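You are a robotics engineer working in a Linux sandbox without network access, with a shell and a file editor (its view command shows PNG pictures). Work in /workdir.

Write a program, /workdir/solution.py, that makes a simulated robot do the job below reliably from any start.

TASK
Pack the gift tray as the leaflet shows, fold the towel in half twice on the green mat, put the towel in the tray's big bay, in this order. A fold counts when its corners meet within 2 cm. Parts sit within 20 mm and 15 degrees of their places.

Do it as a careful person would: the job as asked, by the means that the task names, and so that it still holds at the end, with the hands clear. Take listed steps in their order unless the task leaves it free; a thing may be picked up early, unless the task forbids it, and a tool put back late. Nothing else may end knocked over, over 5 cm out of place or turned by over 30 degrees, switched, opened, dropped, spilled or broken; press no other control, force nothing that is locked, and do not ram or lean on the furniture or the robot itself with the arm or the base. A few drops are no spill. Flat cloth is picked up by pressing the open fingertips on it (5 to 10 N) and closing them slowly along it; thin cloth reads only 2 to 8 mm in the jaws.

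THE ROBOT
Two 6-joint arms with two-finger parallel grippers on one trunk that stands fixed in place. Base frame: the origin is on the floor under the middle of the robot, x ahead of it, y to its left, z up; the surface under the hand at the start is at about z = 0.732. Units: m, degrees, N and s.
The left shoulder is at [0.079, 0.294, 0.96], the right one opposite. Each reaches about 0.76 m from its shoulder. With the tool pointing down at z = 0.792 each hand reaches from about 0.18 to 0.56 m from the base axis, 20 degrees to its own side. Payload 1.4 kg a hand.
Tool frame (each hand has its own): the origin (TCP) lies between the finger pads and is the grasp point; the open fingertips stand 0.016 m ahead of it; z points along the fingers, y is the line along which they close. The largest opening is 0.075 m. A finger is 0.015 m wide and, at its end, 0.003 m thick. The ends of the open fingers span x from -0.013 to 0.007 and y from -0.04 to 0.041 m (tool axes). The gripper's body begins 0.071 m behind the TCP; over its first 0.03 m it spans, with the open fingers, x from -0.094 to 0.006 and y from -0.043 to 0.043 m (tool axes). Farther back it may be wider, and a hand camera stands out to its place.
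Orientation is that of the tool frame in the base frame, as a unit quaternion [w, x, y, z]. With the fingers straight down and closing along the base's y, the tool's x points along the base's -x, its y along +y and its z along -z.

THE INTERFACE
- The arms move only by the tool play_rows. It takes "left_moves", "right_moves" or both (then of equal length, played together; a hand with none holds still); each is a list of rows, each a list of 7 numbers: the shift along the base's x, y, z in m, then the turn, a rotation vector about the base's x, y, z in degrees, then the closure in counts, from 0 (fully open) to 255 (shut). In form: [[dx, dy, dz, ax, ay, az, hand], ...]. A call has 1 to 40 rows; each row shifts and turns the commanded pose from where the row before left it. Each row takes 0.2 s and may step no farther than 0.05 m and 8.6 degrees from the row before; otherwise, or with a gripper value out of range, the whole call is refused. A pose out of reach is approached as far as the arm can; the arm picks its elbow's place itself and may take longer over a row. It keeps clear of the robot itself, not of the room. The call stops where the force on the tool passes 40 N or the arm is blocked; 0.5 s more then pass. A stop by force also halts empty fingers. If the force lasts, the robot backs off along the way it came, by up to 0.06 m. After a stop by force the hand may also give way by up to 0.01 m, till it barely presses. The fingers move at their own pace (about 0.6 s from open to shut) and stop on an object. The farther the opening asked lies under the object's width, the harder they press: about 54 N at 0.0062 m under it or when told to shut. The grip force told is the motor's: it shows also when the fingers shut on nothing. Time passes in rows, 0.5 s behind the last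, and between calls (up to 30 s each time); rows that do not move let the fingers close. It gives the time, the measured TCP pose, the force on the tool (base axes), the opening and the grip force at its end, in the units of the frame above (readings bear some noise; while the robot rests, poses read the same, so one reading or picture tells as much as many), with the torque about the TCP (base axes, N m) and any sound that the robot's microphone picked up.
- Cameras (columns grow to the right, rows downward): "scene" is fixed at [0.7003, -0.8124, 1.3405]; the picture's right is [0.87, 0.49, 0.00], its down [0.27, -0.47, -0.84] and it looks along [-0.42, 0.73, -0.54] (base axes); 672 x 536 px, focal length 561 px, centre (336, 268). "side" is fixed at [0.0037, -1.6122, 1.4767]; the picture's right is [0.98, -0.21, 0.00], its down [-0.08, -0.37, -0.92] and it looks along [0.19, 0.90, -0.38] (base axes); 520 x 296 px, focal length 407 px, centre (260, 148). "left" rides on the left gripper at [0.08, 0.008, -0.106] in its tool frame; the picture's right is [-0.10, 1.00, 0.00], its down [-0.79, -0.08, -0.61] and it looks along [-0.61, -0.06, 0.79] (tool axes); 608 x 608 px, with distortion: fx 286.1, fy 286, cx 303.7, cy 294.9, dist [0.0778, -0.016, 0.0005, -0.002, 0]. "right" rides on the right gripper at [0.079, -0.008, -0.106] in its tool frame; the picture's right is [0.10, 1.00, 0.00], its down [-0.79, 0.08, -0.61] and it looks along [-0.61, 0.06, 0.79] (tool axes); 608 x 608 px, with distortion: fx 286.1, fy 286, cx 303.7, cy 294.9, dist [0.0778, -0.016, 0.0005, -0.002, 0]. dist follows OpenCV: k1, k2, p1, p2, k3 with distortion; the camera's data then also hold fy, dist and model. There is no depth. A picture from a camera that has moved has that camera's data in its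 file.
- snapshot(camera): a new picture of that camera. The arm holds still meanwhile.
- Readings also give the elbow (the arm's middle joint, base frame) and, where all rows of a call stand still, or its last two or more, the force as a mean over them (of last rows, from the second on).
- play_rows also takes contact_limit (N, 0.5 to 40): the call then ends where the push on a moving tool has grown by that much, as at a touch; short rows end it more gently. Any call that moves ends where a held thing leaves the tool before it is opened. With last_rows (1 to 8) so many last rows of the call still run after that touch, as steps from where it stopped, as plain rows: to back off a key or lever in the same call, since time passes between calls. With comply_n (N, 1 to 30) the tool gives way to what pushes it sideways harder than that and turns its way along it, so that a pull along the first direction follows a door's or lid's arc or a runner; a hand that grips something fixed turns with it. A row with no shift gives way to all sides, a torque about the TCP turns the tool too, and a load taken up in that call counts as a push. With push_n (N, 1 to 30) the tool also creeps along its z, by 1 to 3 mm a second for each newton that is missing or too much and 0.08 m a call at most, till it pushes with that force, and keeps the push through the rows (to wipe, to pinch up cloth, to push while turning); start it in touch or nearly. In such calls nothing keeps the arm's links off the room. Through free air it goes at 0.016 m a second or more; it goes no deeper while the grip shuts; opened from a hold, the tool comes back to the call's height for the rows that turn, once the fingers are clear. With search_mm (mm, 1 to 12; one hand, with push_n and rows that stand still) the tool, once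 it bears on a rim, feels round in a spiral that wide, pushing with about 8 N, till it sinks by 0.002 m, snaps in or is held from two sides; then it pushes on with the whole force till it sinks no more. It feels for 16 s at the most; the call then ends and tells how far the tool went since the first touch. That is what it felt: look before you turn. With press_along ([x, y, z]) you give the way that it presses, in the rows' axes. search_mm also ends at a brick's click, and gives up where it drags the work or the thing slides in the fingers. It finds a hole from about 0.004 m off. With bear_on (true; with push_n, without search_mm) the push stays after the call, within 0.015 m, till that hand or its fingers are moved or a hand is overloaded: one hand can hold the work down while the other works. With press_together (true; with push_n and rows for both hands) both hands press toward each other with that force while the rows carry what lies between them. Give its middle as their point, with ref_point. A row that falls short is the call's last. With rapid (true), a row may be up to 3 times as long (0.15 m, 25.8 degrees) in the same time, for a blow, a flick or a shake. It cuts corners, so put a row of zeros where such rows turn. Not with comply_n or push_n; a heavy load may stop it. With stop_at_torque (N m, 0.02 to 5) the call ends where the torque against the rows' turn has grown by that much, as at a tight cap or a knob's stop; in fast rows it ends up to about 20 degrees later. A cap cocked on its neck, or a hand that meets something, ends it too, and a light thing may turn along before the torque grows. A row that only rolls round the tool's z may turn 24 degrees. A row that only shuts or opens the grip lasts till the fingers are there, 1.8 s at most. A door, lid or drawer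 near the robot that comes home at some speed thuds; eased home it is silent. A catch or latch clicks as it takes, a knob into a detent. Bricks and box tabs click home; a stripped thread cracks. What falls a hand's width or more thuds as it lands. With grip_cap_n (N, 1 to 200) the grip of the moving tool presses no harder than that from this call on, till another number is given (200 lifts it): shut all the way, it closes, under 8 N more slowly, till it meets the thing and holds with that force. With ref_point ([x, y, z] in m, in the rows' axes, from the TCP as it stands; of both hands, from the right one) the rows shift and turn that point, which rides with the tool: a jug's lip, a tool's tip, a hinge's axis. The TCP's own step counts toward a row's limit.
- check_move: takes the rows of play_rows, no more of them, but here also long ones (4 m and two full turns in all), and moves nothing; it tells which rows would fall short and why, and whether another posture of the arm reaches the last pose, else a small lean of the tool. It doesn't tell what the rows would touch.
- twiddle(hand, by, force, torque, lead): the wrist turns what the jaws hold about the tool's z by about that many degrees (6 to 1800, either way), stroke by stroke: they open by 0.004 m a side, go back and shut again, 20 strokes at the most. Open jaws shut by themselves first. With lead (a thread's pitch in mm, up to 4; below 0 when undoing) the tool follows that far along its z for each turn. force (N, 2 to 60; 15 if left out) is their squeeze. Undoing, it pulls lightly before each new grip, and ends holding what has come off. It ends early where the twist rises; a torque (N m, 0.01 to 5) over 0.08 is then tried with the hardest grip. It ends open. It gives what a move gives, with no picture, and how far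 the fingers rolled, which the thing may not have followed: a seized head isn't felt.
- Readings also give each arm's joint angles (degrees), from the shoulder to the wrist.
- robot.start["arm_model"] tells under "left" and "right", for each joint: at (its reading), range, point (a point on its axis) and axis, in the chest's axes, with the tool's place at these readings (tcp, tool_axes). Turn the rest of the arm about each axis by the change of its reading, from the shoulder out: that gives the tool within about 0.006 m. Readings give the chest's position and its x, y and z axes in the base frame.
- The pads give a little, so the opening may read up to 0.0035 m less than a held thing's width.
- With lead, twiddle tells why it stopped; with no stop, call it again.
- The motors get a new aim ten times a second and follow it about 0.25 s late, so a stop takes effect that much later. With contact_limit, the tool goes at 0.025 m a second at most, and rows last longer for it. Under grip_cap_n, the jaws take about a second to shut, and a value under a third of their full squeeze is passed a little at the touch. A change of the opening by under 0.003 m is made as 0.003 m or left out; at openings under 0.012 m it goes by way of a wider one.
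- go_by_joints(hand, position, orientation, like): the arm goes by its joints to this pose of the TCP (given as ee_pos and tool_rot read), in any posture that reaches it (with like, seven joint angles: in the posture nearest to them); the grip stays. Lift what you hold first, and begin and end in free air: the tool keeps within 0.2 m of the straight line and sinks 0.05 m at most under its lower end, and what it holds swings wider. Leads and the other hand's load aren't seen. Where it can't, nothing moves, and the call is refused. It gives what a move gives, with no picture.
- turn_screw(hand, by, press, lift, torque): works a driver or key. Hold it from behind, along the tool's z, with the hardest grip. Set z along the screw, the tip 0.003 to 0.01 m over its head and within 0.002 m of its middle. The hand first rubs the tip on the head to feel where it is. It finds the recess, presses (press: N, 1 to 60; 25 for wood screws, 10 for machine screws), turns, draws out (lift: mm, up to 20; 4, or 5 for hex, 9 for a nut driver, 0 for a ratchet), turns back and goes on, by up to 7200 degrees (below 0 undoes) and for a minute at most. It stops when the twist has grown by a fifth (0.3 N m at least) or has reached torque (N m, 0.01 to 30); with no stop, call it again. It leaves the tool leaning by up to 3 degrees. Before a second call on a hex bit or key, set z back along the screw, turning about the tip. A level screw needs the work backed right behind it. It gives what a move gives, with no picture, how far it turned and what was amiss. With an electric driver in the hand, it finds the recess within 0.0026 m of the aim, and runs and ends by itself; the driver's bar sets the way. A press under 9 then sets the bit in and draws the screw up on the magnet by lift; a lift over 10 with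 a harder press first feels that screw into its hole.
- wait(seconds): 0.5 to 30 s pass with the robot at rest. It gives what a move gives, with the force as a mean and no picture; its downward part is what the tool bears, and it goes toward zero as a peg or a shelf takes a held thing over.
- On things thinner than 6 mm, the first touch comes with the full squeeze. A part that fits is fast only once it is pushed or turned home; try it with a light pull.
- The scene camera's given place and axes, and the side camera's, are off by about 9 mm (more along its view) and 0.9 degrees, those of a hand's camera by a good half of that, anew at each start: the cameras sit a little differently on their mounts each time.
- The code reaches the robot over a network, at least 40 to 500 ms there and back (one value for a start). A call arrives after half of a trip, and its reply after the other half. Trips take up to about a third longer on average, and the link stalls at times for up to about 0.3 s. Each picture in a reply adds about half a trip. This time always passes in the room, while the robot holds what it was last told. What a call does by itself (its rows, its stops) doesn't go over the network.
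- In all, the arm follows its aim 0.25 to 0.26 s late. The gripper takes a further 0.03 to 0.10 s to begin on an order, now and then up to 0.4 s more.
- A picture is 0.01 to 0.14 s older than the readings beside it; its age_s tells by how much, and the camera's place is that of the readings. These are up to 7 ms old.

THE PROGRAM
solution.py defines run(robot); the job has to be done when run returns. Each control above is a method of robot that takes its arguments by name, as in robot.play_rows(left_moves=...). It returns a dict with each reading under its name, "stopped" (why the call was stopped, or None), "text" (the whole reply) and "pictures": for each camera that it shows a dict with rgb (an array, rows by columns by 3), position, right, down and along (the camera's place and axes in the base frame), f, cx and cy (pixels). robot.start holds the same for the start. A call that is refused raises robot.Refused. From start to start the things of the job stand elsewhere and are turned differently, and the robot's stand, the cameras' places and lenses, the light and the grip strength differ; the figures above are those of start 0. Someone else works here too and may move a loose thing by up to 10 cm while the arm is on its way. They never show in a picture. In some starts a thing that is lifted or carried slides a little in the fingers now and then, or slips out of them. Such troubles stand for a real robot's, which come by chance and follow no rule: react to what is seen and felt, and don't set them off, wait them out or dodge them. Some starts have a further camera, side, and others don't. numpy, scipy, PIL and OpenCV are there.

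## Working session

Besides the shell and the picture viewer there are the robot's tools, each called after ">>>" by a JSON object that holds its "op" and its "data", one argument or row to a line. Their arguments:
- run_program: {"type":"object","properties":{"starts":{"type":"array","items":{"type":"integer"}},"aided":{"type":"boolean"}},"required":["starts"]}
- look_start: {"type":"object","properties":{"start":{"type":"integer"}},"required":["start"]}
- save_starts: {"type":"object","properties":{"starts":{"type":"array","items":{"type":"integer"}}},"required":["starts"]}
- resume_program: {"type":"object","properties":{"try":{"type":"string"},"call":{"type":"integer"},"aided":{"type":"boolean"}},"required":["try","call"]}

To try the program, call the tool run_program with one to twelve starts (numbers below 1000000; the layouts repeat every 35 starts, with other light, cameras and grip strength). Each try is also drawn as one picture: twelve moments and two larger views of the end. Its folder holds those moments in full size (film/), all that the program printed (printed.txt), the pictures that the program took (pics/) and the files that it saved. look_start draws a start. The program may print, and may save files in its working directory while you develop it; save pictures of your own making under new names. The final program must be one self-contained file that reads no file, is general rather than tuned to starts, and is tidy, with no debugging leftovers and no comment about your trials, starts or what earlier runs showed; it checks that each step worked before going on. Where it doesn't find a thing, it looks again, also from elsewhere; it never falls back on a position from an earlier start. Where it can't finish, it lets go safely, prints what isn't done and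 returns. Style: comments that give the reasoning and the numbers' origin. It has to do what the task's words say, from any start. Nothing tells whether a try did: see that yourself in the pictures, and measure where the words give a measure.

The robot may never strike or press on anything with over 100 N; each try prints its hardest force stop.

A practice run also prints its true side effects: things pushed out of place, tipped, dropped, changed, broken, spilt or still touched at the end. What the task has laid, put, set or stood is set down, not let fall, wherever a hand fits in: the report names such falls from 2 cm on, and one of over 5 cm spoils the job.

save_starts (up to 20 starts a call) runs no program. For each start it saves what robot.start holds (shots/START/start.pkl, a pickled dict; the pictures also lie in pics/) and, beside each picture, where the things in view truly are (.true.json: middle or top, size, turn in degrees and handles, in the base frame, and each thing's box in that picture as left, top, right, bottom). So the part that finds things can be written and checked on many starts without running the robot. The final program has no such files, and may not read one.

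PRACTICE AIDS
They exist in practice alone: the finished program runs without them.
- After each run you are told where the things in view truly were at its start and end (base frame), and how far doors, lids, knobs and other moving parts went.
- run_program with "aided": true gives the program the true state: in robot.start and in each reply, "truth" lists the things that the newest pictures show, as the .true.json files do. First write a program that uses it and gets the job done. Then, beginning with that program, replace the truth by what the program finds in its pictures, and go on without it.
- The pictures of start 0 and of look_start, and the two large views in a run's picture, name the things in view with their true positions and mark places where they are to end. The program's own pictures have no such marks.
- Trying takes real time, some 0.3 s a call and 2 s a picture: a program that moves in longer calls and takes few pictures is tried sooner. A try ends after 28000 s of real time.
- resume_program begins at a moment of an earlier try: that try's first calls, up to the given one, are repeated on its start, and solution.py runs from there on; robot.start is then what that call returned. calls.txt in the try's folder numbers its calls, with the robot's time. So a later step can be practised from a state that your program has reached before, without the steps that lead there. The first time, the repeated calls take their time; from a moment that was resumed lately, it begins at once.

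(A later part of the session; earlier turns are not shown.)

```bash
cd /workdir; cat src/k_towel.py src/l_job.py
```

```text
# ---------------------------------------------------------------------------------------------
# The towel
# ---------------------------------------------------------------------------------------------

LAYER, LOOSE_LAYER = 0.0033, 0.006       # one layer of the towel, pressed and lying loose
OUTSIDE = 0.008          # the outer fingertip lands on the mat this far beyond the edge it pinches
LIFT = 0.020             # a pinched edge is first lifted this far
PRESS = {"push_n": 7, "press_along": [0, 0, -1]}      # in the middle of the range that picks up flat cloth
# By the number of layers: how far from the corner the edge is pinched; the opening it takes to
# gather all the layers; the least that the jaws read when they hold them; how far beyond the
# fingertips the edge comes to lie; whether the inner fingertip stays put while the jaws shut; and
# the steps of letting go, each an opening and a rise, which leave the flap lying flat.
Bite = collections.namedtuple("Bite", "inset opening least flap pinned release")
BITES = {1: Bite(0.030, 0.032, 0.0015, 0.007, False, [(0.044, 0.07)]),
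         2: Bite(0.040, 0.046, 0.0052, 0.026, True, [(0.015, 0.008), (0.031, 0.012), (0.057, 0.05)]),
         4: Bite(0.040, 0.074, 0.0098, 0.060, False, [(OPEN, 0.07)])}
DOUBLED_PLY = 0.00275    # squeezed hard, one layer reads less than this, unless it is bunched up
Hold = collections.namedtuple("Hold", "inset track")      # the track: where the fingertips have been
# The towel's edges, by the way they face in its own axes. Two of them add up to a corner.
FAR, NEAR, LEFT, RIGHT = np.array([(1, 0), (-1, 0), (0, 1), (0, -1)])
CORNERS = list(itertools.product((-1, 1), repeat=2))
HOP_STEPS = 24
BAY_MIDDLE, BAY_HALF = np.array([0.0, 0.090]), np.array([0.130, 0.090])      # the big bay, in the tray's axes


def patch(origin, first, second, cells, spacing):
    """Points on a grid that reaches so many cells to both sides of its origin, along two directions."""
    u, v = np.mgrid[-cells[0]:cells[0] + 1, -cells[1]:cells[1] + 1] * spacing
    return origin + u[..., None] * first + v[..., None] * second


def fingertips(tool):
    return carry(tool, (0, 0, FINGERTIP_Z))


def tilt_of(tool):
    return math.degrees(math.asin(-tool[2, 0]))


def steepest_first(views, point):
    """The views that look down on a point within 53 degrees of the vertical."""
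    slopes = [(-unit(point - view.camera[:3, 3])[2], view) for view in views]
    return [view for slope, view in sorted(slopes, key=lambda pair: -pair[0]) if slope > 0.6]


def hop(start, end, height):
    """Tool poses that take a pinched edge over: low, so that the layer below is not dragged along."""
    length = np.linalg.norm((end - start)[:2, 3])
    return [shifted(blend(start, end, share), min(height, 1.2 * share * length, (1 - share) * length) * UP)
            for share in np.linspace(0, 1, HOP_STEPS + 1)[1:]]


class Towel:
    """The towel on the mat: a rectangle with its x away from the robot, of one or more layers."""

    def __init__(self, scene):
        self.scene, self.arms = scene, scene.arms
        self.layers, self.half = 1, TOWEL_HALF
        self.frame, self.space, self.views, self.corners = None, None, [], {}

    def direction(self, facing):
        return self.frame[:3, :2] @ facing

    def corner(self, outward, along):
        return self.corners[tuple(outward + along)]

    # ---- Seeing it

    def covers(self, view, points):
        """1 at points of the mat that a view shows under the towel, -1 at bare ones, 0 at hidden ones.

        Glare on the table is as white as the stripes, so off the mat only blue counts.
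        """
        on_mat = (np.abs(carry(inverse(self.arms.calibration.mat), points)[..., :2]) < MAT_HALF - 0.002).all(-1)
        cloth, blue = (np.float32(view.clear * (2.0 * mask - 1)) for mask in (~(view.green | view.table | view.wood), view.blue))
        # A point is under the towel only if the towel is seen above it at all heights of the pile.
        levels = [view.project(points + height * UP) for height in (0.001, self.layers * LOOSE_LAYER - 0.001)]
        return np.min([np.where(on_mat, sample(cloth, pixels), sample(blue, pixels)) for pixels in levels], axis=0)

    def find_corner(self, views, guess, which):
        """The corner within 4 cm of a guess; None if no view shows one.

        A square of cloth with a bare border on two sides scores 1, a straight edge only 0.75.
        """
        points = patch(guess, *(self.frame[:3, :2] * which).T, (54, 54), 0.001)
        u, v = np.mgrid[-14:15, -14:15]
        inside, border = np.maximum(u, v) < 0, (np.maximum(u, v) > 0) & (np.maximum(u, v) < 7)
        for view in steepest_first(views, guess):
            covered = self.covers(view, points)
            scores = sum(cv2.filter2D(np.float32(sign * covered > 0.5), -1, part / part.sum() / 2)
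                         for sign, part in ((1, inside), (-1, border)))[14:-14, 14:-14]
            if scores.max() > 0.86:
                return points[14:-14, 14:-14][scores > scores.max() - 0.005].mean(0)
        return None

    def find_edge(self, views, point, outward):
        """Where the towel ends on a line through a point, within 2 cm of it; None if no view shows it."""
        points = patch(point, self.direction(outward), np.cross(UP, self.direction(outward)), (48, 24), 0.0005)
        for view in steepest_first(views, point):
            covered = self.covers(view, points).mean(1)
            k = covered.cumsum().argmax()
            if 8 <= k < len(covered) - 9 and covered[k - 8:k].mean() > 0.3 and covered[k + 1:k + 9].mean() < -0.3:
                return points[k:k + 2].mean((0, 1))
        return None

    def measure(self):
        """Look at the towel from above, find its rectangle, and then each of the corners."""
        self.space, self.views = self.scene.space(), []

        def look_at(spot, distance):
            self.views += filter(None, [self.scene.look_at(spot, distance, steep=True)])

        for side in (LEFT, RIGHT):
            look_at(carry(self.frame, np.r_[0.6 * side * self.half, 0]), 0.28)
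        points = np.dstack([TABLE_GRID.points, np.full(TABLE_GRID.shape, MAT_Z)])
        covered = sum((self.covers(view, points) for view in self.views), np.zeros(TABLE_GRID.shape))
        covered[(np.abs(TABLE_GRID.local(self.arms.calibration.mat)) > MAT_HALF + 0.005).any(-1)] = -0.5
        x, y, yaw = find_rectangle(covered, self.half, yaw_of(self.frame) + np.arange(-30, 31, 2))
        self.frame = flat_pose(x, y, MAT_Z, yaw)
        beyond = (np.abs(TABLE_GRID.local(self.frame)) - self.half).max(-1)
        if max(np.sum(covered[beyond < -0.012] < -0.5), np.sum(covered[beyond > 0.02] > 0.5)) > 0.03 * np.sum(beyond < 0):
            raise Trouble("the towel does not lie on the mat as it should")
        for which in CORNERS:
            guess = carry(self.frame, np.r_[which * self.half, 0])
            if self.find_corner(self.views, guess, which) is None:
                look_at(guess, 0.2)
            self.corners[which] = guess
            self.update_corner(self.views, which)

    def edge_point(self, outward, along):
        """The point of the edge that faces `outward` that is a bite's inset from the edge `along`."""
        point = self.corner(outward, along) - BITES[self.layers].inset * self.direction(along)
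        found = self.find_edge(self.views, point, outward)
        return point if found is None else found

    def update_corner(self, views, which):
        """Where layers lie askew, their corner is taken to be where their outermost edges cross."""
        found = self.find_corner(views, self.corners[tuple(which)], which)
        corner = self.corners[tuple(which)] if found is None else found
        for outward, along in itertools.permutations(np.diag(which)):
            point = corner - 0.02 * self.direction(along)
            edge = self.find_edge(views, point, outward)
            corner = corner if edge is None else corner + edge - point
        self.corners[tuple(which)] = corner

    # ---- Holding it

    def usable(self, hand, tool, opening):
        """Whether the arm can come down to this pose at the cloth."""
        path = self.arms.reach(hand, [shifted(tool, height * UP) for height in (0.0, 0.008, 0.05)], room=3.0)
        return path is not None and all(self.arms.headroom(hand, joints, self.space, margin, width) > 0 for joints, margin, width
                                        in zip(path[1:], (0.004, TRAVEL_MARGIN), (opening, OPEN)))

    def pinch_pose(self, hand, outward, along, skews, beyond=0.0):
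        """The pose in which a hand pinches an edge, facing along it, and its skew.

        The hand is banked so that one fingertip is on the mat and the other on the cloth. It is
        tilted, and turned outwards by a skew, as far as the arm needs to reach.
        """
        opening, side = BITES[self.layers].opening, outward[1] * along[0] - outward[0] * along[1]
        point = self.edge_point(outward, along) + (0.001 + self.layers * LAYER / 2) * UP
        bank = math.degrees(math.asin(self.layers * LAYER / opening))
        for skew, tilt in sorted(itertools.product(skews, range(-24, 45, 4)), key=lambda a: a[0] + 1.2 * abs(a[1] - 8)):
            closing = rot_z(-side * skew) @ self.direction(outward)
            tool = tip_pose(point + (beyond + OUTSIDE - opening / 2) * closing,
                            math.degrees(math.atan2(closing[1], closing[0])) + 90 * side, tilt, side * bank)
            # To press, the arm aims 2 cm deeper, but it will not aim its camera into its own platform.
            x, _, z = carry(tool, GRIPPER_POINTS).T
            if np.all((x > 0.153) | (z > 0.87)) and self.usable(hand, tool, opening):
                return tool, skew
        raise Trouble(f"the {hand} hand cannot reach the towel's edge")

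    def has_spare_reach(self, outward, corners, skews):
        """Whether an edge could be pinched once more, although each pinch draws it up to 25 mm outwards."""
        with contextlib.suppress(Trouble):
            return all(self.pinch_pose(hand, outward, along, skews, 0.025) for hand, along in corners.items())
        return False

    def gather(self, hands, outward, **options):
        """Shut the jaws step by step; tells why it stopped.

        For a pinned bite the hand follows its outer finger, so that the inner one does not draw the
        upper layer along. The steps are 4 mm, but 6 under 12 mm, where a small one may be left out.
        """
        arms, bite, poses = self.arms, BITES[self.layers], {}
        steps = np.r_[np.arange(max(arms.opening[hand] for hand in hands) - 0.004, 0.011, -0.004), 0.006, 0, 0]
        steps = np.repeat(steps, 1 + bite.pinned)      # the hand follows a row after each step
        for hand in hands:
            way = arms.tool(hand)[:3, 1] * np.sign(arms.tool(hand)[:3, 1] @ self.direction(outward))
            changes = np.minimum(np.maximum(steps[:-1], bite.least) - arms.opening[hand], 0)
            poses[hand] = [pose(bite.pinned * change / 2 * way) for change in np.r_[0, 0, changes]]
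        return arms.send(poses, dict.fromkeys(hands, steps), **options)

    def pinch(self, outward, corners, tools, choosy=False):
        """Gather an edge between the fingertips and lift it a little; returns how each hand holds it.

        None if one holds nothing or, if choosy, a bunch, of which it is not known how far it unrolls.
        """
        arms, bite, hands = self.arms, BITES[self.layers], list(tools)
        for hand in HANDS:
            if hand != hands[0]:
                arms.travel(hand, PARKED[hand], self.space)
        for hand, along in corners.items():
            arms.travel(hand, arms.reach(hand, [shifted(tools[hand], 0.05 * UP)])[0], self.space)
            planned, view = self.edge_point(outward, along), self.scene.look(hand)
            seen = self.find_edge([view], planned, outward)
            if seen is not None and np.linalg.norm(seen - planned) > 0.012:
                return None
        arms.grip(hands, bite.opening, rows=2)
        for height in (0.008, 0.008, 0.0):
            arms.move({hand: [shifted(tool, height * UP)] for hand, tool in tools.items()}, pace=0.3)
        arms.grip(hands, bite.opening, rows=5, **PRESS)
        insets = {hand: (self.corner(outward, along) - fingertips(arms.tool(hand))) @ self.direction(along)
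                  for hand, along in corners.items()}
        if self.gather(hands, outward):      # the press stays while the jaws shut, unless a stop ends it
            self.gather(hands, outward, **PRESS)
        track = {hand: [fingertips(arms.tool(hand))] for hand in hands}
        for _ in range(2):      # the first stroke may do no more than take back the press
            arms.move({hand: [shifted(arms.tool(hand), (tools[hand][2, 3] + LIFT - arms.tool(hand)[2, 3]) * UP)]
                       for hand in hands}, pace=0.3)
            for hand in hands:
                track[hand].append(fingertips(arms.tool(hand)))
        bunched = any(arms.opening[hand] > DOUBLED_PLY and arms.squeeze[hand] > 30 for hand in hands)
        if self.holds(hands) and not (choosy and bunched):
            return {hand: Hold(insets[hand], track[hand]) for hand in hands}
        self.let_go(tools)
        return None

    def holds(self, hands):
        return all(self.arms.opening[hand] > BITES[self.layers].least and self.arms.squeeze[hand] > HOLDING for hand in hands)

    def let_go(self, tools):
        """Lay the pinched cloth down at these poses, open the jaws slowly and rise from it."""
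        arms = self.arms
        for _ in range(2):
            arms.move({hand: [tool] for hand, tool in tools.items()}, pace=0.3)
        for opening, height in BITES[self.layers].release:
            arms.grip(list(tools), opening, rows=4)
            for hand in tools:
                arms.rise(hand, height)

    def left_behind(self, view, outward, along):
        """Whether a view shows cloth still lying at a corner that should have been lifted."""
        inward = -self.direction(outward), -self.direction(along)
        return self.covers(view, patch(self.corner(outward, along) + 0.012 * sum(inward), *inward, (8, 8), 0.001)).mean() > 0.6

    # ---- Folding it

    def landing_point(self, outward, along, inset, flap):
        """Where the fingertips have to go for the corner they hold to meet the opposite one."""
        offset = self.direction(flap * outward - inset * along)
        return self.corner(-outward, along) + offset + (0.007 + self.layers * LAYER) * UP

    def flap(self, outward, along, hold):
        """How far beyond the fingertips a held edge will come to lie.

        A single layer is gathered now more, now less. But the pinch draws it taut, so what is
        missing between the opposite edge and the fingertips is in the jaws. What is more than the
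        usual centimetre unrolls with the flap.
        """
        taut = np.max((hold.track - self.corner(-outward, along)) @ self.direction(outward))
        extra = np.clip(2 * np.abs(outward) @ self.half - taut - 0.010, 0, 0.022)
        return BITES[self.layers].flap + (extra if self.layers == 1 else 0)

    def landing_pose(self, hand, outward, along, start, skew, height):
        """The pose in which a hand lays the edge it has pinched on the opposite one.

        Turned over, the cloth has its skew mirrored. The hand leans so that the edge falls outwards.
        """
        side, across = outward[1] * along[0] - outward[0] * along[1], self.direction(outward)
        point = self.landing_point(outward, along, BITES[self.layers].inset, BITES[self.layers].flap)
        heading = math.degrees(math.atan2(across[1], across[0]))
        options = itertools.product(range(-10, 50, 5), range(-40, 25, 5), range(-24, 45, 4))
        for turn, bank, tilt in sorted(options, key=lambda a: 1.5 * abs(a[0] - skew) + abs(a[1] - 15) + abs(a[2] - 8)):
            tool = tip_pose(point, heading + side * (90 + turn), tilt, -side * bank)
            if self.usable(hand, tool, 0.03) and self.arms.reach(hand, hop(start, tool, height), -1.0) is not None:
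                return tool
        raise Trouble(f"the {hand} hand cannot lay the towel's edge down")

    def lies_well(self):
        """Whether the towel lies where the edge that is to be folded onto is easy to work at.

        The robot's platform lets the hands lean over the near edge only from x = 0.25 m on. The
        right end should be 3 cm inside the mat, since a fingertip that lands beside the mat catches
        on its rim, and within 0.43 m of the left shoulder, since farther out that hand cannot lean.
        """
        if self.layers == 1:
            return min(corner[0] for corner in self.corners.values()) > 0.245
        end = self.corner(RIGHT, NEAR)
        end_y, crease_y = carry(inverse(self.arms.calibration.mat), [end, self.frame[:3, 3]])[:, 1]
        return crease_y > MAT_HALF[1] - 0.03 or (
            end_y > 0.03 - MAT_HALF[1] and np.linalg.norm((end - ARM_BASE["left"])[:2]) < 0.43)

    def draw(self, starts):
        """Pull the pinched towel along the mat till it lies well, as far as the hands can go.

        The pull is straight away from the towel's middle, so that it does not turn. The hands may
        lean away from the robot or the leaflet on the way. Returns the poses for laying the edge back.
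        """
        def step_on(hand, tool):
            leans = sorted(itertools.product(range(-10, 11, 2), range(-6, 7, 2), [0]), key=np.linalg.norm)
            turned = (rotation(lean) @ tool[:3, :3] for lean in leans)
            options = (pose(fingertips(tool) + step - FINGERTIP_Z * axes[:, 2], axes) for axes in turned)
            return next((option for option in options if self.usable(hand, option, 0.03)), None)

        runs = {hand: [shifted(start, (fingertips(self.arms.tool(hand)) - fingertips(start)) * (1, 1, 0))]
                for hand, start in starts.items()}
        step = 0.01 * unit((np.mean([fingertips(run[0]) for run in runs.values()], 0) - self.frame[:3, 3]) * (1, 1, 0))
        while not self.lies_well():
            tools = {hand: step_on(hand, run[-1]) for hand, run in runs.items()}
            if any(tool is None for tool in tools.values()):
                break
            starts, runs = tools, {hand: runs[hand] + [tool] for hand, tool in tools.items()}
            self.frame = shifted(self.frame, step)
            self.corners = {which: corner + step for which, corner in self.corners.items()}
        if min(map(len, runs.values())) > 1:
            self.arms.move({hand: [shifted(tool, LIFT * UP) for tool in run] for hand, run in runs.items()}, pace=0.2)
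        return starts

    def try_to_fold(self, outward, corners, skews, height, bias, choosy):
        """One attempt at a fold. If the cloth is not held, it is laid back; tells whether it is over."""
        arms, starts, skew = self.arms, {}, {}
        for hand, along in corners.items():
            starts[hand], skew[hand] = self.pinch_pose(hand, outward, along, skews)
        holds = self.pinch(outward, corners, starts, choosy)
        if holds is None:
            return False
        starts = self.draw(starts)
        for hand, hold in holds.items():
            hold.track.append(fingertips(arms.tool(hand)))
        ends = {hand: self.landing_pose(hand, outward, along, starts[hand], skew[hand], height)
                for hand, along in corners.items()}
        paths = {hand: hop(arms.tool(hand), ends[hand], height) for hand in corners}
        last = round(0.075 / self.half[abs(outward[1])] / 2 * HOP_STEPS)      # the steps of the last 75 mm
        arms.move({hand: path[:-last] for hand, path in paths.items()}, pace=0.4)
        # The lower layer slides on the mat as it is pinched and lifted, so see where it is now.
        shifts, lost = {}, not self.holds(corners)
        for hand, along in corners.items():
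            view = self.scene.look(hand)
            self.update_corner([view], along - outward)
            lost |= self.left_behind(view, outward, along)
            landing = self.landing_point(outward, along, holds[hand].inset, self.flap(outward, along, holds[hand]))
            shifts[hand] = (landing + self.direction(bias(hand, starts[hand])) - fingertips(ends[hand])) * (1, 1, 0)
        if lost:
            arms.move({hand: hop(arms.tool(hand), starts[hand], 0.02) for hand in corners}, pace=0.4)
            self.let_go(starts)
            return False
        for hand, shift in shifts.items():
            paths[hand] = [shifted(tool, share * shift) for tool, share in zip(paths[hand][-last:], np.linspace(0.4, 1, last))]
        arms.move(paths, pace=0.3)
        self.let_go({hand: path[-1] for hand, path in paths.items()})
        return True

    def fold(self, outward, corners, skews, height, bias):
        """Take the edge that faces `outward` over to the opposite one; each hand holds one corner."""
        for attempt in range(6):
            choosy = self.layers == 1 and attempt < 3 and self.has_spare_reach(outward, corners, skews)
            if self.try_to_fold(outward, corners, skews, height, bias, choosy):
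                break
            self.measure()
        else:
            raise Trouble("the towel could not be held")
        self.frame = shifted(self.frame, -self.direction(outward * self.half / 2))
        self.layers, self.half = 2 * self.layers, self.half * (1 - np.abs(outward) / 2)
        self.measure()

    def fold_first(self):
        """The far edge onto the near one, with both hands.

        The upper layer is laid a little to the right, as the second fold will push its left edge out
        by 16 mm on the inside of the bend. A tilted hand holds the cloth nearer its corner than its
        fingertips tell, by 0.1 mm a degree. The hands part by 5 mm to take up slack.
        """
        def bias(hand, start):
            return 0.014 * RIGHT + 0.008 * NEAR if hand == "right" else (0.0075 + 0.0001 * tilt_of(start)) * RIGHT

        self.frame = self.arms.calibration.mat
        self.measure()
        self.fold(FAR, {"right": RIGHT, "left": LEFT}, range(0, 50, 5), 0.055, bias)

    def fold_second(self):
        """The left end onto the right one, held near its loose corners."""
        self.fold(LEFT, {"left": NEAR}, [0], 0.08, lambda *_: 0.003 * RIGHT + 0.005 * NEAR)

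    # ---- Putting it in the tray

    def hanging_pose(self, point, heading, pinched, lean=0):
        """The pose in which the right hand holds the towel at this point, as near to this lean as it can.

        The hand keeps the tilt it pinched with, less 3 degrees: any other would shear the layers.
        """
        options = itertools.product(range(-40, 45, 4), range(-45, 46, 5))
        for change, bank in sorted(options, key=lambda a: 2 * abs(a[0]) + abs(a[1] - lean)):
            tool = tip_pose(point, heading, tilt_of(pinched) - 3 + change, bank)
            joints = self.arms.reach("right", [tool], room=4.0)
            if joints is not None and self.arms.headroom("right", joints[0], self.space, 0.004, 0.012) > 0:
                return tool
        raise Trouble("the right hand cannot carry the towel to the tray")

    def try_to_lift(self, tool):
        """Pinch the end with the four corners and peel it up; tells whether the towel hangs from the hand."""
        arms, spot = self.arms, self.edge_point(RIGHT, NEAR) + self.direction(0.09 * LEFT)
        peeled, hanging = (self.hanging_pose(spot + height * UP, yaw_of(self.frame), tool) for height in (0.075, 0.205))
        if self.pinch(RIGHT, {"right": NEAR}, {"right": tool}) is None:
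            return False
        arms.move({"right": [peeled]}, pace=0.4)
        if self.left_behind(self.scene.look("right"), RIGHT, NEAR) or not self.holds(["right"]):
            self.let_go({"right": tool})
            return False
        arms.move({"right": [hanging]}, pace=0.5)
        return True

    def stow(self):
        """Lay the hanging towel along the big bay, its crease first, so that the corners stay together."""
        arms, tray, bite = self.arms, self.arms.calibration.tray, BITES[self.layers]
        for _ in range(4):
            pinched, _ = self.pinch_pose("right", RIGHT, NEAR, [0])
            if self.try_to_lift(pinched):
                break
            self.measure()
        else:
            raise Trouble("the folded towel could not be held")
        # The towel hangs with its middle under the jaws, and ends with its middle in that of the bay.
        x, y = self.half[1] - bite.flap - 0.003, BAY_MIDDLE[1] - self.half[0] + bite.inset
        way = [(x - 0.125, BAY_MIDDLE[1], 0.2, 0), (x - 0.125, BAY_MIDDLE[1], 0.145, 0), (x, y, 0.028, 12)]
        over, touching, laid = (self.hanging_pose(carry(tray, point), yaw_of(tray) + 90, pinched, lean)
                                for *point, lean in way)
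        arms.follow({"right": joint_line(arms.joints["right"], arms.reach("right", [over])[0])}, pace=0.5)
        arms.move({"right": pose_line(over, touching, laid)[1:]}, pace=0.3)
        self.let_go({"right": laid})
        self.check_stowed()

    def check_stowed(self):
        """The folded towel has to hide its own area of the bay's floor, and nothing of the rim."""
        tray = self.arms.calibration.tray
        view = self.scene.look_at(carry(tray, np.r_[BAY_MIDDLE, 0]), 0.28, steep=True) or self.scene.look("right")
        cells = patch(np.r_[BAY_MIDDLE, TRAY_TOP_Z - TRAY_FLOOR_Z], *np.eye(3)[:2], (53, 37), 0.0025)
        beyond = (np.abs(cells[..., :2] - BAY_MIDDLE) - BAY_HALF).max(-1)
        pale = view.shares[..., 2] - view.shares[..., 0] > -0.03      # blue or white, unlike wood
        on_rim, inside = (sample(np.float32(mask), view.project(carry(tray, cells - drop * UP)))
                          for mask, drop in ((view.blue, 0.0), (pale, 0.014)))
        share = inside[beyond < 0].mean() * BAY_HALF.prod() / self.half.prod()
        if on_rim[beyond > 0].mean() > 0.1 or not 0.85 < share < 1.3:
            raise Trouble("the towel does not lie folded in the big bay")


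# ---------------------------------------------------------------------------------------------
# The job
# ---------------------------------------------------------------------------------------------

def check_tray(scene):
    """Look over the packed parts, since one may have pushed another, and set right what is amiss."""
    for _ in range(3):
        view = scene.look_at(carry(scene.arms.calibration.tray, (0.02, -0.09, 0)), 0.28, steep=True)
        if view is None or all(scene.recheck(part, view) and scene.is_packed(part) for part in scene.parts):
            return
        for part in scene.parts:
            pack(scene, part)


def withdraw(scene):
    """Set down what a hand still holds, and take both hands well clear."""
    arms, space = scene.arms, scene.space()
    for hand in HANDS:
        with contextlib.suppress(Trouble, arms.robot.Refused):
            if arms.squeeze[hand] > HOLDING:
                arms.rise(hand, 0.015 - space.headroom(carry(arms.tool(hand), hand_points(OPEN)), 0.0), pace=0.2)
                arms.grip([hand], OPEN, rows=4)
            if arms.tool(hand)[2, 3] < SAFE_Z - 0.01:
                arms.rise(hand, SAFE_Z - arms.tool(hand)[2, 3])
            arms.travel(hand, PARKED[hand], space)


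def run(robot):
    scene = Scene(Arms(robot))
    towel = Towel(scene)
    steps = [("finding the things", scene.explore)]
    steps += [(f"packing the {part.name}", functools.partial(pack, scene, part)) for part in scene.parts]
    steps += [("checking the tray", functools.partial(check_tray, scene)), ("the first fold", towel.fold_first),
              ("the second fold", towel.fold_second), ("putting the towel in the big bay", towel.stow)]
    try:
        while steps:
            steps[0][1]()
            steps.pop(0)
    except (Trouble, robot.Refused) as trouble:
        print(f"Stopped because {trouble}. Not done: {', '.join(name for name, _ in steps)}.")
    finally:
        withdraw(scene)
```

```bash
cd /workdir; cat src/c_parts.py src/d_space.py src/e_arms.py
```

```text
# ---------------------------------------------------------------------------------------------
# The parts: shapes (mm), grips, and their places as the leaflet shows them
# ---------------------------------------------------------------------------------------------

def rounded_box(half_x, half_y, low, high, radius):
    directions = unit(np.array([d for d in itertools.product((0, 1), repeat=3) if any(d)], float))
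    corner = np.array([half_x, half_y, (high - low) / 2]) - radius + radius * directions
    return np.vstack([corner * signs for signs in itertools.product((-1, 1), repeat=3)]) + (
        0, 0, (low + high) / 2)


def turned_shape(*profile):
    """A body of revolution from (radius, height) pairs."""
    angles = np.radians(np.arange(0, 360, 15))
    return np.vstack([np.c_[r * np.cos(angles), r * np.sin(angles), np.full(len(angles), z)]
                      for r, z in profile])


# The right slide, toe towards +x, measured from its silhouettes. The sole: x, its right and left
# edge, its bottom and top.
SOLE = np.array([(-94.5, -7, 7, 2, 26), (-91, -17.5, 18, 1, 26), (-84, -24, 24, 0, 25),
                 (-72, -28.5, 28.5, 0, 23), (-55, -29, 29, 0, 21.5), (-35, -29, 28.5, 0, 21),
                 (-15, -32, 30.5, 0, 21), (10, -35.5, 35, 0, 21), (33, -37, 38, 0, 21),
                 (55, -36, 38, 0, 22.5), (70, -32, 35, 0.5, 24), (82, -26, 30, 2.5, 26),
                 (90, -17, 22.5, 4, 27.5), (94.5, -3.5, 11.5, 4.5, 28.5)])
# Its side: share of its height, and how far it is drawn in there.
SOLE_SIDE = np.array([(0, 4), (0.2, 1.5), (0.5, 0), (0.8, 0.5), (1, 4)])
# The strap's rear and front arch: x and y of the right foot, of the left foot, x and z of the top.
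STRAP = np.array([(-14, -30, -11, 31, -12, 61), (54, -32, 51, 37, 42, 41)])


def slide_pieces(side):
    pieces = []
    for rows in (SOLE[:6], SOLE[5:8], SOLE[7:]):       # the waist is hollow, each stretch convex
        pieces.append(np.array([(x * (1 - inset / 94.5), y, low + share * (high - low))
                                for x, right, left, low, high in rows for share, inset in SOLE_SIDE
                                for y in (right + inset * (left - right) / 56,
                                          left - inset * (left - right) / 56)]))
    across = (1 - np.cos(np.radians(np.arange(0, 181, 15)))) / 2
    rise = np.sin(np.radians(np.arange(0, 181, 15)))
    arches = []
    for x0, y0, x1, y1, top_x, top_z in STRAP:
        xs = x0 + (x1 - x0) * across
        arches.append(np.c_[xs + (top_x - (x0 + x1) / 2) * rise, y0 + (y1 - y0) * across,
                            20 + (top_z - 20) * rise ** 0.8])
    return [("foam", piece * (1, side, 1)) for piece in pieces + [np.vstack(arches)]]


PINCH = np.array([0.0, 0.0, 0.010])       # 6 to 8 mm from the fingertip, whichever way it is tilted
WIDEST_GRIP = 0.069
# A hand that cannot stand square to a part takes it askew; the closing jaws then turn the part.
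SKEWS, SKEW_COST = (0, -12, 12, -24, 24), 0.5
TILTS = 120      # the grips of one pinch, 3 degrees apart


class Part:
    """A thing to be packed: convex pieces of one colour each, listed from the bottom up.

    A pinch is (x, y, z, heading of the hand, skew, cost). `turns` are the turns about the vertical
    that leave the part looking as the leaflet shows it, `topples` the ways it may fall over.
    `place` is its x and y in the tray, how far along y from there it is best let down, and how
    far along y it is then pushed to leave room for the next part.
    """

    def __init__(self, name, pieces, pinches, turns, topples, place):
        self.name, self.turns, self.topples = name, turns, topples
        self.pieces = [(colour, corners * 1e-3) for colour, corners in pieces]
        self.corners = np.vstack([corners for _, corners in self.pieces])
        self.middle = (self.corners.min(0) + self.corners.max(0)) / 2
        self.radius = np.linalg.norm(self.corners - self.middle, axis=1).max()
        self.colours = list(dict.fromkeys(colour for colour, _ in pieces))
        self.soft, self.round = "foam" in self.colours, len(turns) > 2
        self.place, self.aim = np.array([place[:2], (place[0], place[1] + place[2])]) * 1e-3
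        self.nudge = place[3] * 1e-3
        self.faces = [spatial.ConvexHull(corners).equations for _, corners in self.pieces]
        cloud = box_surface(self.corners.min(0), self.corners.max(0), 0.012)
        self.surface = np.unique(self.corners[spatial.cKDTree(self.corners).query(cloud)[1]], axis=0)
        # A grip is the tool's pose in the part's frame: a pinch, with the hand turned by any
        # angle about the line along which it closes.
        tilts = np.array([pose(-axes @ PINCH, axes) for axes in (tool_axes(0, 3 * k) for k in range(TILTS))])
        self.grips = np.vstack([flat_pose(x * 1e-3, y * 1e-3, z * 1e-3, heading + skew) @ tilts
                                for x, y, z, heading, skew, _ in pinches])
        self.grip_costs = np.repeat([cost + abs(skew) * SKEW_COST for *_, skew, cost in pinches], TILTS)
        # For each grip, the one that it ends as once the jaws have turned the part square.
        square = [pinches.index((*pinch[:4], 0, pinch[5])) for pinch in pinches]
        self.holds = (np.array(square)[:, None] * TILTS + np.arange(TILTS)).ravel()
        self.pose = None         # None while it is not known where the part lies
        self.hint = None         # then, about where it was last
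        self.false_alarms = 0    # how often it was missed in a picture and found in its old place

    def solids(self, frame=None):
        return [carry(self.pose if frame is None else frame, corners) for _, corners in self.pieces]

    def lose(self):
        self.pose, self.hint = None, carry(self.pose, self.middle)

    def is_near(self, frame, distance, angle):
        """Whether the part lies as in this frame, or turned so that it looks the same."""
        gaps = [gap(self.pose, frame @ flat_pose(0, 0, 0, turn - self.turns[0])) for turn in self.turns]
        return any(d < distance and a < angle for d, a in gaps)

    @functools.lru_cache(maxsize=None)
    def width(self, grip):
        """The opening at which the pads meet the part; infinite if more than the pads would."""
        tool = self.grips[grip]
        body, pads = carry(tool, GRIPPER_POINTS), carry(tool, hand_points(0.0)[len(GRIPPER_POINTS):] * (1, 0, 1))
        extent = 0.0
        for faces in self.faces:
            if (body @ faces[:, :3].T + faces[:, 3]).max(1).min() < 0.002:
                return math.inf
            # Where the lines through the pads, along which they close, enter and leave the piece.
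            slopes = faces[:, :3] @ tool[:3, 1] + 1e-9
            cuts = -(pads @ faces[:, :3].T + faces[:, 3]) / slopes
            low, high = cuts[:, slopes < 0].max(1), cuts[:, slopes > 0].min(1)
            extent = max(extent, np.max(np.maximum(-low, high), where=low < high, initial=0.0))
        return 2 * extent if 2 * extent <= WIDEST_GRIP else math.inf


def box_pinches(half_x, half_y, heights):
    """Across the length or the width, at the middle or, to reach further, nearer one end."""
    pinches = []
    for heading, along in ((0, half_x), (90, half_y), (180, half_x), (270, half_y)):
        for share, (z, cost), skew in itertools.product((0, 0.35, 0.65), heights, SKEWS):
            x, y, _ = rot_z(heading) @ (-share * along, 0, 0)
            pinches.append((x, y, z, heading, skew, cost + 5 * share))
    return pinches


def make_parts():
    """The parts in the leaflet's order. The tray's x points from the slides' heels to their toes."""
    # A slide is held by its sole, as near the strap (and its centre of weight) as the hand fits.
    waist = [(x, 0, 14, heading, 0, abs(x + 26) / 12)
             for x in (-10, -18, -26, -36, -48, -60, -72) for heading in (0, 180)]
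    soap = [("soap", rounded_box(30, 21, 0, 26, 5)), ("label", rounded_box(29, 11.5, 25.6, 26, 0))]
    brush = [("red", rounded_box(29.5, 16.5, 0, 10.5, 4.5)), ("bristles", rounded_box(26.5, 14.5, 10, 24, 0))]
    bottle = [("yellow", turned_shape((13.5, 0), (15.3, 1.5), (15.3, 50), (10, 58.5))),
              ("cap", turned_shape((10, 58.5), (10, 72)))]
    round_body = [(0, 0, z, heading, 0, cost) for z, cost in ((45, 0), (30, 1))
                  for heading in range(0, 360, 15)]
    slide_topples, box_topples = [rot_x(90), rot_x(-90), rot_x(180)], [rot_x(90), rot_y(90), rot_x(180)]
    return [Part("left slide", slide_pieces(-1), waist, [0], slide_topples, (-30, -52, 2, 0)),
            Part("right slide", slide_pieces(1), waist, [0], slide_topples, (-30, -138, 4, 0)),
            Part("soap", soap, box_pinches(30, 21, ((14, 0), (20, 0.5))), [90, 270], box_topples, (102, -41, -2, 0)),
            Part("brush", brush, box_pinches(30, 17, ((11, 0),)), [90, 270], box_topples, (102, -108, -6, 7)),
            Part("bottle", bottle, round_body, range(0, 360, 15), [rot_y(90)], (102, -161, 4, 0))]


# ---------------------------------------------------------------------------------------------
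# Free space
# ---------------------------------------------------------------------------------------------

# The gripper's body and its camera (tool axes), each with 3 mm to spare.
GRIPPER_POINTS = np.vstack([box_surface((-0.097, -0.046, -0.104), (0.009, 0.046, -0.055), 0.018),
                            box_surface((0.065, -0.026, -0.131), (0.105, 0.026, -0.093), 0.014)])
# The wrist's motors and the links are 34 mm in radius at most; balls of 44 mm stand in for them.
LINK_BALL = 0.044 * unit(box_surface((-1, -1, -1), (1, 1, 1), 1.5))


@functools.lru_cache(maxsize=None)
def hand_points(opening):
    """Points on the fingers and the gripper, in the tool frame."""
    levels = np.arange(FINGERTIP_Z, -0.072, -0.003)
    points = [GRIPPER_POINTS]
    for side in (-1, 1):
        corners = finger_points(opening, side).reshape(len(FINGER_Z), -1)
        corners = np.array([np.interp(-levels, -FINGER_Z, column) for column in corners.T])
        corners = corners.T.reshape(-1, 4, 3)
        points += [corners.reshape(-1, 3), corners[::2, :2].mean(1), corners[::2, 2:].mean(1)]
    return np.vstack(points)


def link_points(hand, joints):
    """Points around the forearm and the wrist."""
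    tool, points, axes = arm_chain(hand, joints)
    elbow, pitch, wrist = points[2:5]
    outward = -MIRROR[hand] * axes[4]       # the fifth joint's housing juts out this way
    centres = [elbow + (pitch - elbow) * share for share in (0, 0.25, 0.5, 0.75)]
    centres += [pitch + 0.012 * axes[3], pitch - 0.012 * axes[3], wrist,
                wrist + 0.04 * tool[:3, 2], wrist + 0.075 * outward]
    return (np.array(centres)[:, None] + LINK_BALL).reshape(-1, 3)


FINE_GRID = Grid((0.1, -0.8), (0.9, 0.75), 0.001)
# The platform on which the arms stand, and their feet, as far as the robot keeps clear of them.
ROBOT_SOLIDS = [box_corners((0.0, -0.43, 0.79), (0.165, 0.43, 0.85)),
                box_corners((0.0, 0.24, 0.85), (0.135, 0.36, 1.0)),
                box_corners((0.0, -0.36, 0.85), (0.135, -0.24, 1.0))]
# The tray's floor, its four walls and its two dividers (mm, from the middle of its floor).
TRAY_SOLIDS = [box_corners(low, high) * 1e-3 for low, high in (
    ((-135, -185, -5), (135, 185, 0)),
    ((-135, -185, 0), (-130, 185, 31)), ((130, -185, 0), (135, 185, 31)),
    ((-135, -185, 0), (135, -180, 31)), ((-135, 180, 0), (135, 185, 31)),
    ((-135, -4.5, 0), (135, 0, 31)), ((70, -185, 0), (74, 0, 31)))]
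# Another job's things, up to 62 mm high, lie from 5 cm to the right of the tray on.
NEIGHBOURS = box_corners((-0.2, -0.6, 0), (0.2, -0.235, 0.065))
TOWEL_HALF = np.array([0.131, 0.191])
TOWEL_Z = 0.7365


class Space:
    """The room as a map of heights, with convex solids standing in it."""

    def __init__(self, solids):
        self.heights = np.full(FINE_GRID.shape, TABLE_Z, np.float32)
        for corners in solids:
            low, high = FINE_GRID.index(corners.min(0)), FINE_GRID.index(corners.max(0))
            window = np.s_[low[0]:high[0] + 1, low[1]:high[1] + 1]
            cells = FINE_GRID.points[window]
            covered = np.zeros(cells.shape[:2], np.uint8)
            fill_hull(covered, (corners[:, :2] - cells[0, 0])[:, ::-1] / FINE_GRID.cell, 1)
            faces = spatial.ConvexHull(corners).equations
            faces = faces[faces[:, 2] > 0.1]
            tops = (-(cells @ faces[:, :2].T + faces[:, 3]) / faces[:, 2]).min(-1)
            self.heights[window] = np.maximum(self.heights[window], covered * tops)
        self.widened = {}

    def headroom(self, points, margin):
        """How far the lowest of the points stays above whatever is within `margin` of it."""
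        if margin not in self.widened:
            self.widened[margin] = cv2.dilate(self.heights, disc(round(margin / FINE_GRID.cell)))
        return (points[..., 2] - self.widened[margin][FINE_GRID.index(points)]).min()


# ---------------------------------------------------------------------------------------------
# Moving the arms
# ---------------------------------------------------------------------------------------------

ROW_SHIFT, ROW_TURN = 0.040, 7.0     # per row at full pace, safely under 0.05 m and 8.6 degrees
STRETCHED_ELBOW = 50.0
HOLDING = 3.0                        # N of grip; open jaws read under 1
TRAVEL_MARGIN = 0.010                # the hand trails its path by about this much at full pace


def joint_line(*corners):
    """Joint angles along straight lines between the corners, at most 2 degrees apart."""
    return np.vstack([np.linspace(a, b, 2 + int(np.abs(b - a).max() / 2))
                      for a, b in zip(corners, corners[1:])])


def pose_line(*corners):
    """Poses along straight lines between the corners, at most 8 mm and 3 degrees apart."""
    poses = [corners[0]]
    for a, b in zip(corners, corners[1:]):
        distance, angle = gap(a, b)
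        count = 1 + int(max(distance / 0.008, angle / 3))
        poses += [blend(a, b, k / count) for k in range(1, count + 1)]
    return poses


class Arms:
    """Both arms, commanded in true coordinates.

    Every move is reckoned from where the readings put the arm, so errors of tracking never add up.
    """

    def __init__(self, robot):
        self.robot = robot
        self.calibration = Calibration()
        self.joints, self.opening, self.squeeze, self.force = {}, {}, {}, {}
        self.slack = {hand: np.zeros(6) for hand in HANDS}
        self.asked_opening = {hand: OPEN for hand in HANDS}
        self.gains = {hand: np.ones(3) for hand in HANDS}      # each camera's white balance
        self.read(robot.start)

    def read(self, reply):
        for hand in HANDS:
            joints = np.delete(reply[hand + "_joint angles"], 2)
            moved = joints - self.joints.get(hand, joints)
            self.slack[hand] = np.where(abs(moved) > 0.25, -BACKLASH * np.sign(moved), self.slack[hand])
            self.joints[hand] = joints
            self.opening[hand] = reply[hand + "_gripper_width"]
            self.squeeze[hand] = reply[hand + "_grasp_force"]
            self.force[hand] = np.array(reply[hand + "_contact_force"])

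    def tool(self, hand):
        return self.calibration.true_tool(hand, self.joints[hand], self.slack[hand])

    def reach(self, hand, tools, room=1.0):
        """The joint angles along a run of tool poses; None if the arm cannot follow it."""
        path = []
        for tool in tools:
            joints = self.calibration.joints_for(hand, tool)
            if joint_room(joints) < room or (path and np.abs(joints - path[-1]).max() > 60):
                return None
            path.append(joints)

    def above(self, hand, tool, height):
        """The pose that much higher, drawn in a little if the arm is at full stretch; else None."""
        inward = unit((ARM_BASE[hand] - tool[:3, 3]) * (1, 1, 0))
        poses = (shifted(tool, height * UP + pull * inward) for pull in np.arange(0, 0.005 + abs(height) / 3, 0.003))
        return next((lifted for lifted in poses if self.reach(hand, [lifted]) is not None), None)

    def headroom(self, hand, joints, space, margin, opening, load=(), mind_other_arm=True):
        """How far the arm, and a load given in tool axes, stay above things within the margin."""
        tool = self.calibration.true_tool(hand, joints)
        links = carry(tool @ inverse(arm_chain(hand, joints)[0]), link_points(hand, joints))
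        own = np.vstack([hand_points(round(opening, 3)), np.reshape(load, (-1, 3))])
        points = np.vstack([carry(tool, own), links])
        low, high = OTHER_ARM[hand]
        if mind_other_arm and ((points > low) & (points < high)).all(1).any():
            return -1.0
        return space.headroom(points, margin)

    def is_free(self, hand, path, space, opening, load=()):
        """Whether a path keeps its distance, which may shrink within 6 degrees of its ends.

        It may begin in the room kept for the other arm, since the robot itself keeps the two apart.
        """
        from_start = np.abs(path - path[0]).max(1)
        from_ends = np.minimum(from_start, np.abs(path - path[-1]).max(1))
        for k in np.argsort(np.arange(len(path)) % 5, kind="stable"):     # coarse first
            margin = TRAVEL_MARGIN if from_ends[k] > 6 else 0.0
            if from_ends[k] > 1 and self.headroom(hand, path[k], space, margin, opening, load, from_start[k] > 8) < margin:
                return False
        return True

    def send(self, poses, openings, **options):
        """Play rows through the given poses (as the robot reads them); tells why it stopped."""
        rows = {}
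        for hand, run in poses.items():
            closures = np.interp(openings[hand], (0, OPEN), (255, 0))
            rows[hand] = [[*map(float, b[:3, 3] - a[:3, 3]),
                           *map(float, rotation_vector(b[:3, :3] @ a[:3, :3].T)), round(closure)]
                          for a, b, closure in zip(run, run[1:], map(float, closures))]
            self.asked_opening[hand] = openings[hand][-1]
        for first in range(0, max(map(len, rows.values())), 40):
            reply = self.robot.play_rows(
                **{hand + "_moves": rows[hand][first:first + 40] for hand in rows}, **options)
            self.read(reply)
            if reply["stopped"]:
                return reply["stopped"]
        return None

    def follow(self, paths, pace=1.0, opening=None, **options):
        """Follow joint paths of equal length, starting and ending gently."""
        paths = {hand: np.vstack([self.joints[hand], path]) for hand, path in paths.items()}
        steps = []
        for hand, path in paths.items():
            poses = [arm_chain(hand, joints)[0] for joints in path]
            gaps = np.array([gap(a, b) for a, b in zip(poses, poses[1:])])
            steps.append((gaps / (ROW_SHIFT, ROW_TURN)).max(1) / pace + 1e-9)
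        progress = np.r_[0, np.max(steps, axis=0).cumsum()]
        # A row at the end lets the arm come to rest; stretched out, it swings for a second more.
        stretched = min(path[-1, 2] for path in paths.values()) < STRETCHED_ELBOW
        rows = np.r_[0, 0.5, np.ones(int(progress[-1])), 0.5, np.zeros(6 if stretched else 1)].cumsum()
        rows *= progress[-1] / rows[-1]
        poses, openings = {}, {}
        for hand, path in paths.items():
            joints = np.array([np.interp(rows, progress, column) for column in path.T]).T
            poses[hand] = [arm_chain(hand, row)[0] for row in joints]
            openings[hand] = [self.asked_opening[hand] if opening is None else opening] * (len(rows) - 1)
        return self.send(poses, openings, **options)

    def move(self, runs, pace=0.5, **options):
        """Take each tool in a straight line through its poses; tells why it stopped."""
        count = max(len(pose_line(self.tool(hand), run[0])) for hand, run in runs.items())
        paths = {}
        for hand, run in runs.items():
            lead_in = [blend(self.tool(hand), run[0], k / count) for k in range(1, count)]
            paths[hand] = self.reach(hand, lead_in + list(run), room=-3.0)
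            if paths[hand] is None:
                raise Trouble(f"the {hand} arm cannot reach where it should go")
        return self.follow(paths, pace, **options)

    def arrive(self, hand, goal, strokes=3):
        """Go slowly to a pose near things; tells whether nothing kept the tool from getting there.

        Friction leaves a stroke up to 5 mm off, with the arm stretched up to 15 mm, so more strokes
        follow. A stroke that ends much farther off has met something.
        """
        stretched = int(self.joints[hand][2] < STRETCHED_ELBOW)
        limit = 0.020 if stretched else 0.012
        for _ in range(strokes + stretched):
            distance, angle = gap(self.tool(hand), goal)
            if distance < 0.15 * limit and angle < 1.5:
                break
            if self.move({hand: [goal]}, pace=0.2) or gap(self.tool(hand), goal)[0] > limit:
                return False
        return self.tool(hand)[2, 3] - goal[2, 3] < limit / 2

    def rise(self, hand, height, pace=0.3):
        """Lift or lower the hand, as far as it can be; tells why it stopped."""
        tools = [self.above(hand, self.tool(hand), step) for step in np.linspace(0, height, 7)[1:]]
        tools = [tool for tool in tools if tool is not None]
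        return self.move({hand: tools}, pace) if tools else None

    def grip(self, hands, opening, rows=1, **options):
        """Change the opening over a number of rows while the hands stand still."""
        return self.send({hand: [np.eye(4)] * (rows + 1) for hand in hands},
                         {hand: np.linspace(self.asked_opening[hand], opening, rows + 1)[1:]
                          for hand in hands}, **options)

    def route(self, hand, goal, space, opening):
        """A free joint path to the goal: straight if possible, else with the arm drawn up and aside."""
        start = self.joints[hand]

        def aside(joints, up, out=0, swing=0):
            joints = joints + up * np.array([0, -1, 0.3, 0.4, 0, 0]) + (swing, out, -out, 0, 0, 0)
            return np.clip(joints, JOINT_RANGE[:, 0] + 2, JOINT_RANGE[:, 1] - 2)

        steps = sorted(itertools.product((8, 16, 0, 28), (0, 12, 24, -12), (0, 8, 20, -10)), key=np.linalg.norm)
        detours = [[aside((start + goal) / 2, up)] for up in (0, 8, 16)]
        detours += [[aside(start, *step), aside(goal, *step)] for step in steps]
        detours += [[aside(start, *step), PARKED[hand], aside(goal, *step)] for step in steps]
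        paths = (joint_line(start, *detour, goal) for detour in detours)
        return next((path for path in paths if self.is_free(hand, path, space, opening)), None)

    def travel(self, hand, goal, space, opening=OPEN):
        """Take the empty hand through free air to these joint angles."""
        if np.abs(goal - self.joints[hand]).max() < 1 and abs(opening - self.opening[hand]) < 0.004:
            return
        for _ in range(2):
            path = self.route(hand, goal, space, max(opening, self.opening[hand]))
            if path is None:
                raise Trouble(f"the {hand} arm finds no free way")
            stopped = self.follow({hand: path}, opening=opening)
            if not stopped and gap(self.tool(hand), self.calibration.true_tool(hand, goal))[0] < 0.02:
                return
        raise Trouble(f"the {hand} arm was stopped on its way")

    def picture(self, hand):
        view = View(self.robot.snapshot(camera=hand)["pictures"][hand], hand, self.joints[hand],
                    self.slack[hand], self.opening[hand])
        return self.prepare(view)

    def prepare(self, view):
        view.classify(self.gains[view.hand])
        view.mask_hand(self.calibration.mount(view.hand))
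        self.calibration.locate(view)
        return view


def posture(hand, x, y, z, heading, tilt, bank):
    return solve_arm(hand, pose((x, y, z), tool_axes(heading, tilt, bank)))


# Out of the other arm's way and high above everything, in front of the own shoulder.
PARKED = {"left": posture("left", 0.29, 0.31, 0.97, 0, 5, 0),
          "right": posture("right", 0.28, -0.42, 0.97, -25, 5, 0)}


def parking_box(hand):
    """The corners of a box around the parked hand and its wrist, with 2 cm to spare."""
    points = np.vstack([carry(arm_chain(hand, PARKED[hand])[0], hand_points(OPEN)), link_points(hand, PARKED[hand])])
    return points.min(0) - 0.02, points.max(0) + 0.02


OTHER_ARM = {"left": parking_box("right"), "right": parking_box("left")}

# Where the arms look from before anything is known (x, y, z, heading, tilt, bank): high and near
# the robot. Together these views cover the table and turn every joint both ways.
SURVEY = {"left": [(0.42, 0.30, 1.02, 25, 25, 0), (0.44, 0.20, 1.00, -10, 25, 0),
                   (0.48, 0.29, 0.93, -35, 15, -10), (0.45, 0.06, 0.86, -65, 25, -20),
                   (0.23, 0.03, 0.87, -10, 15, -10), (0.34, 0.20, 1.00, -45, 40, 5),
                   (0.23, 0.23, 0.87, 5, -25, -20), (0.30, 0.26, 0.97, 30, 0, 0)],
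          "right": [(0.42, -0.15, 1.00, 10, 25, 0), (0.46, 0.00, 0.98, 95, 35, 0),
                    (0.32, -0.21, 0.92, 95, 10, -30), (0.34, -0.33, 0.87, 70, 30, 15),
                    (0.42, -0.54, 0.90, 35, 15, 0), (0.40, -0.42, 1.00, -15, 20, 0),
                    (0.30, -0.24, 0.88, -65, -5, 30)]}
```

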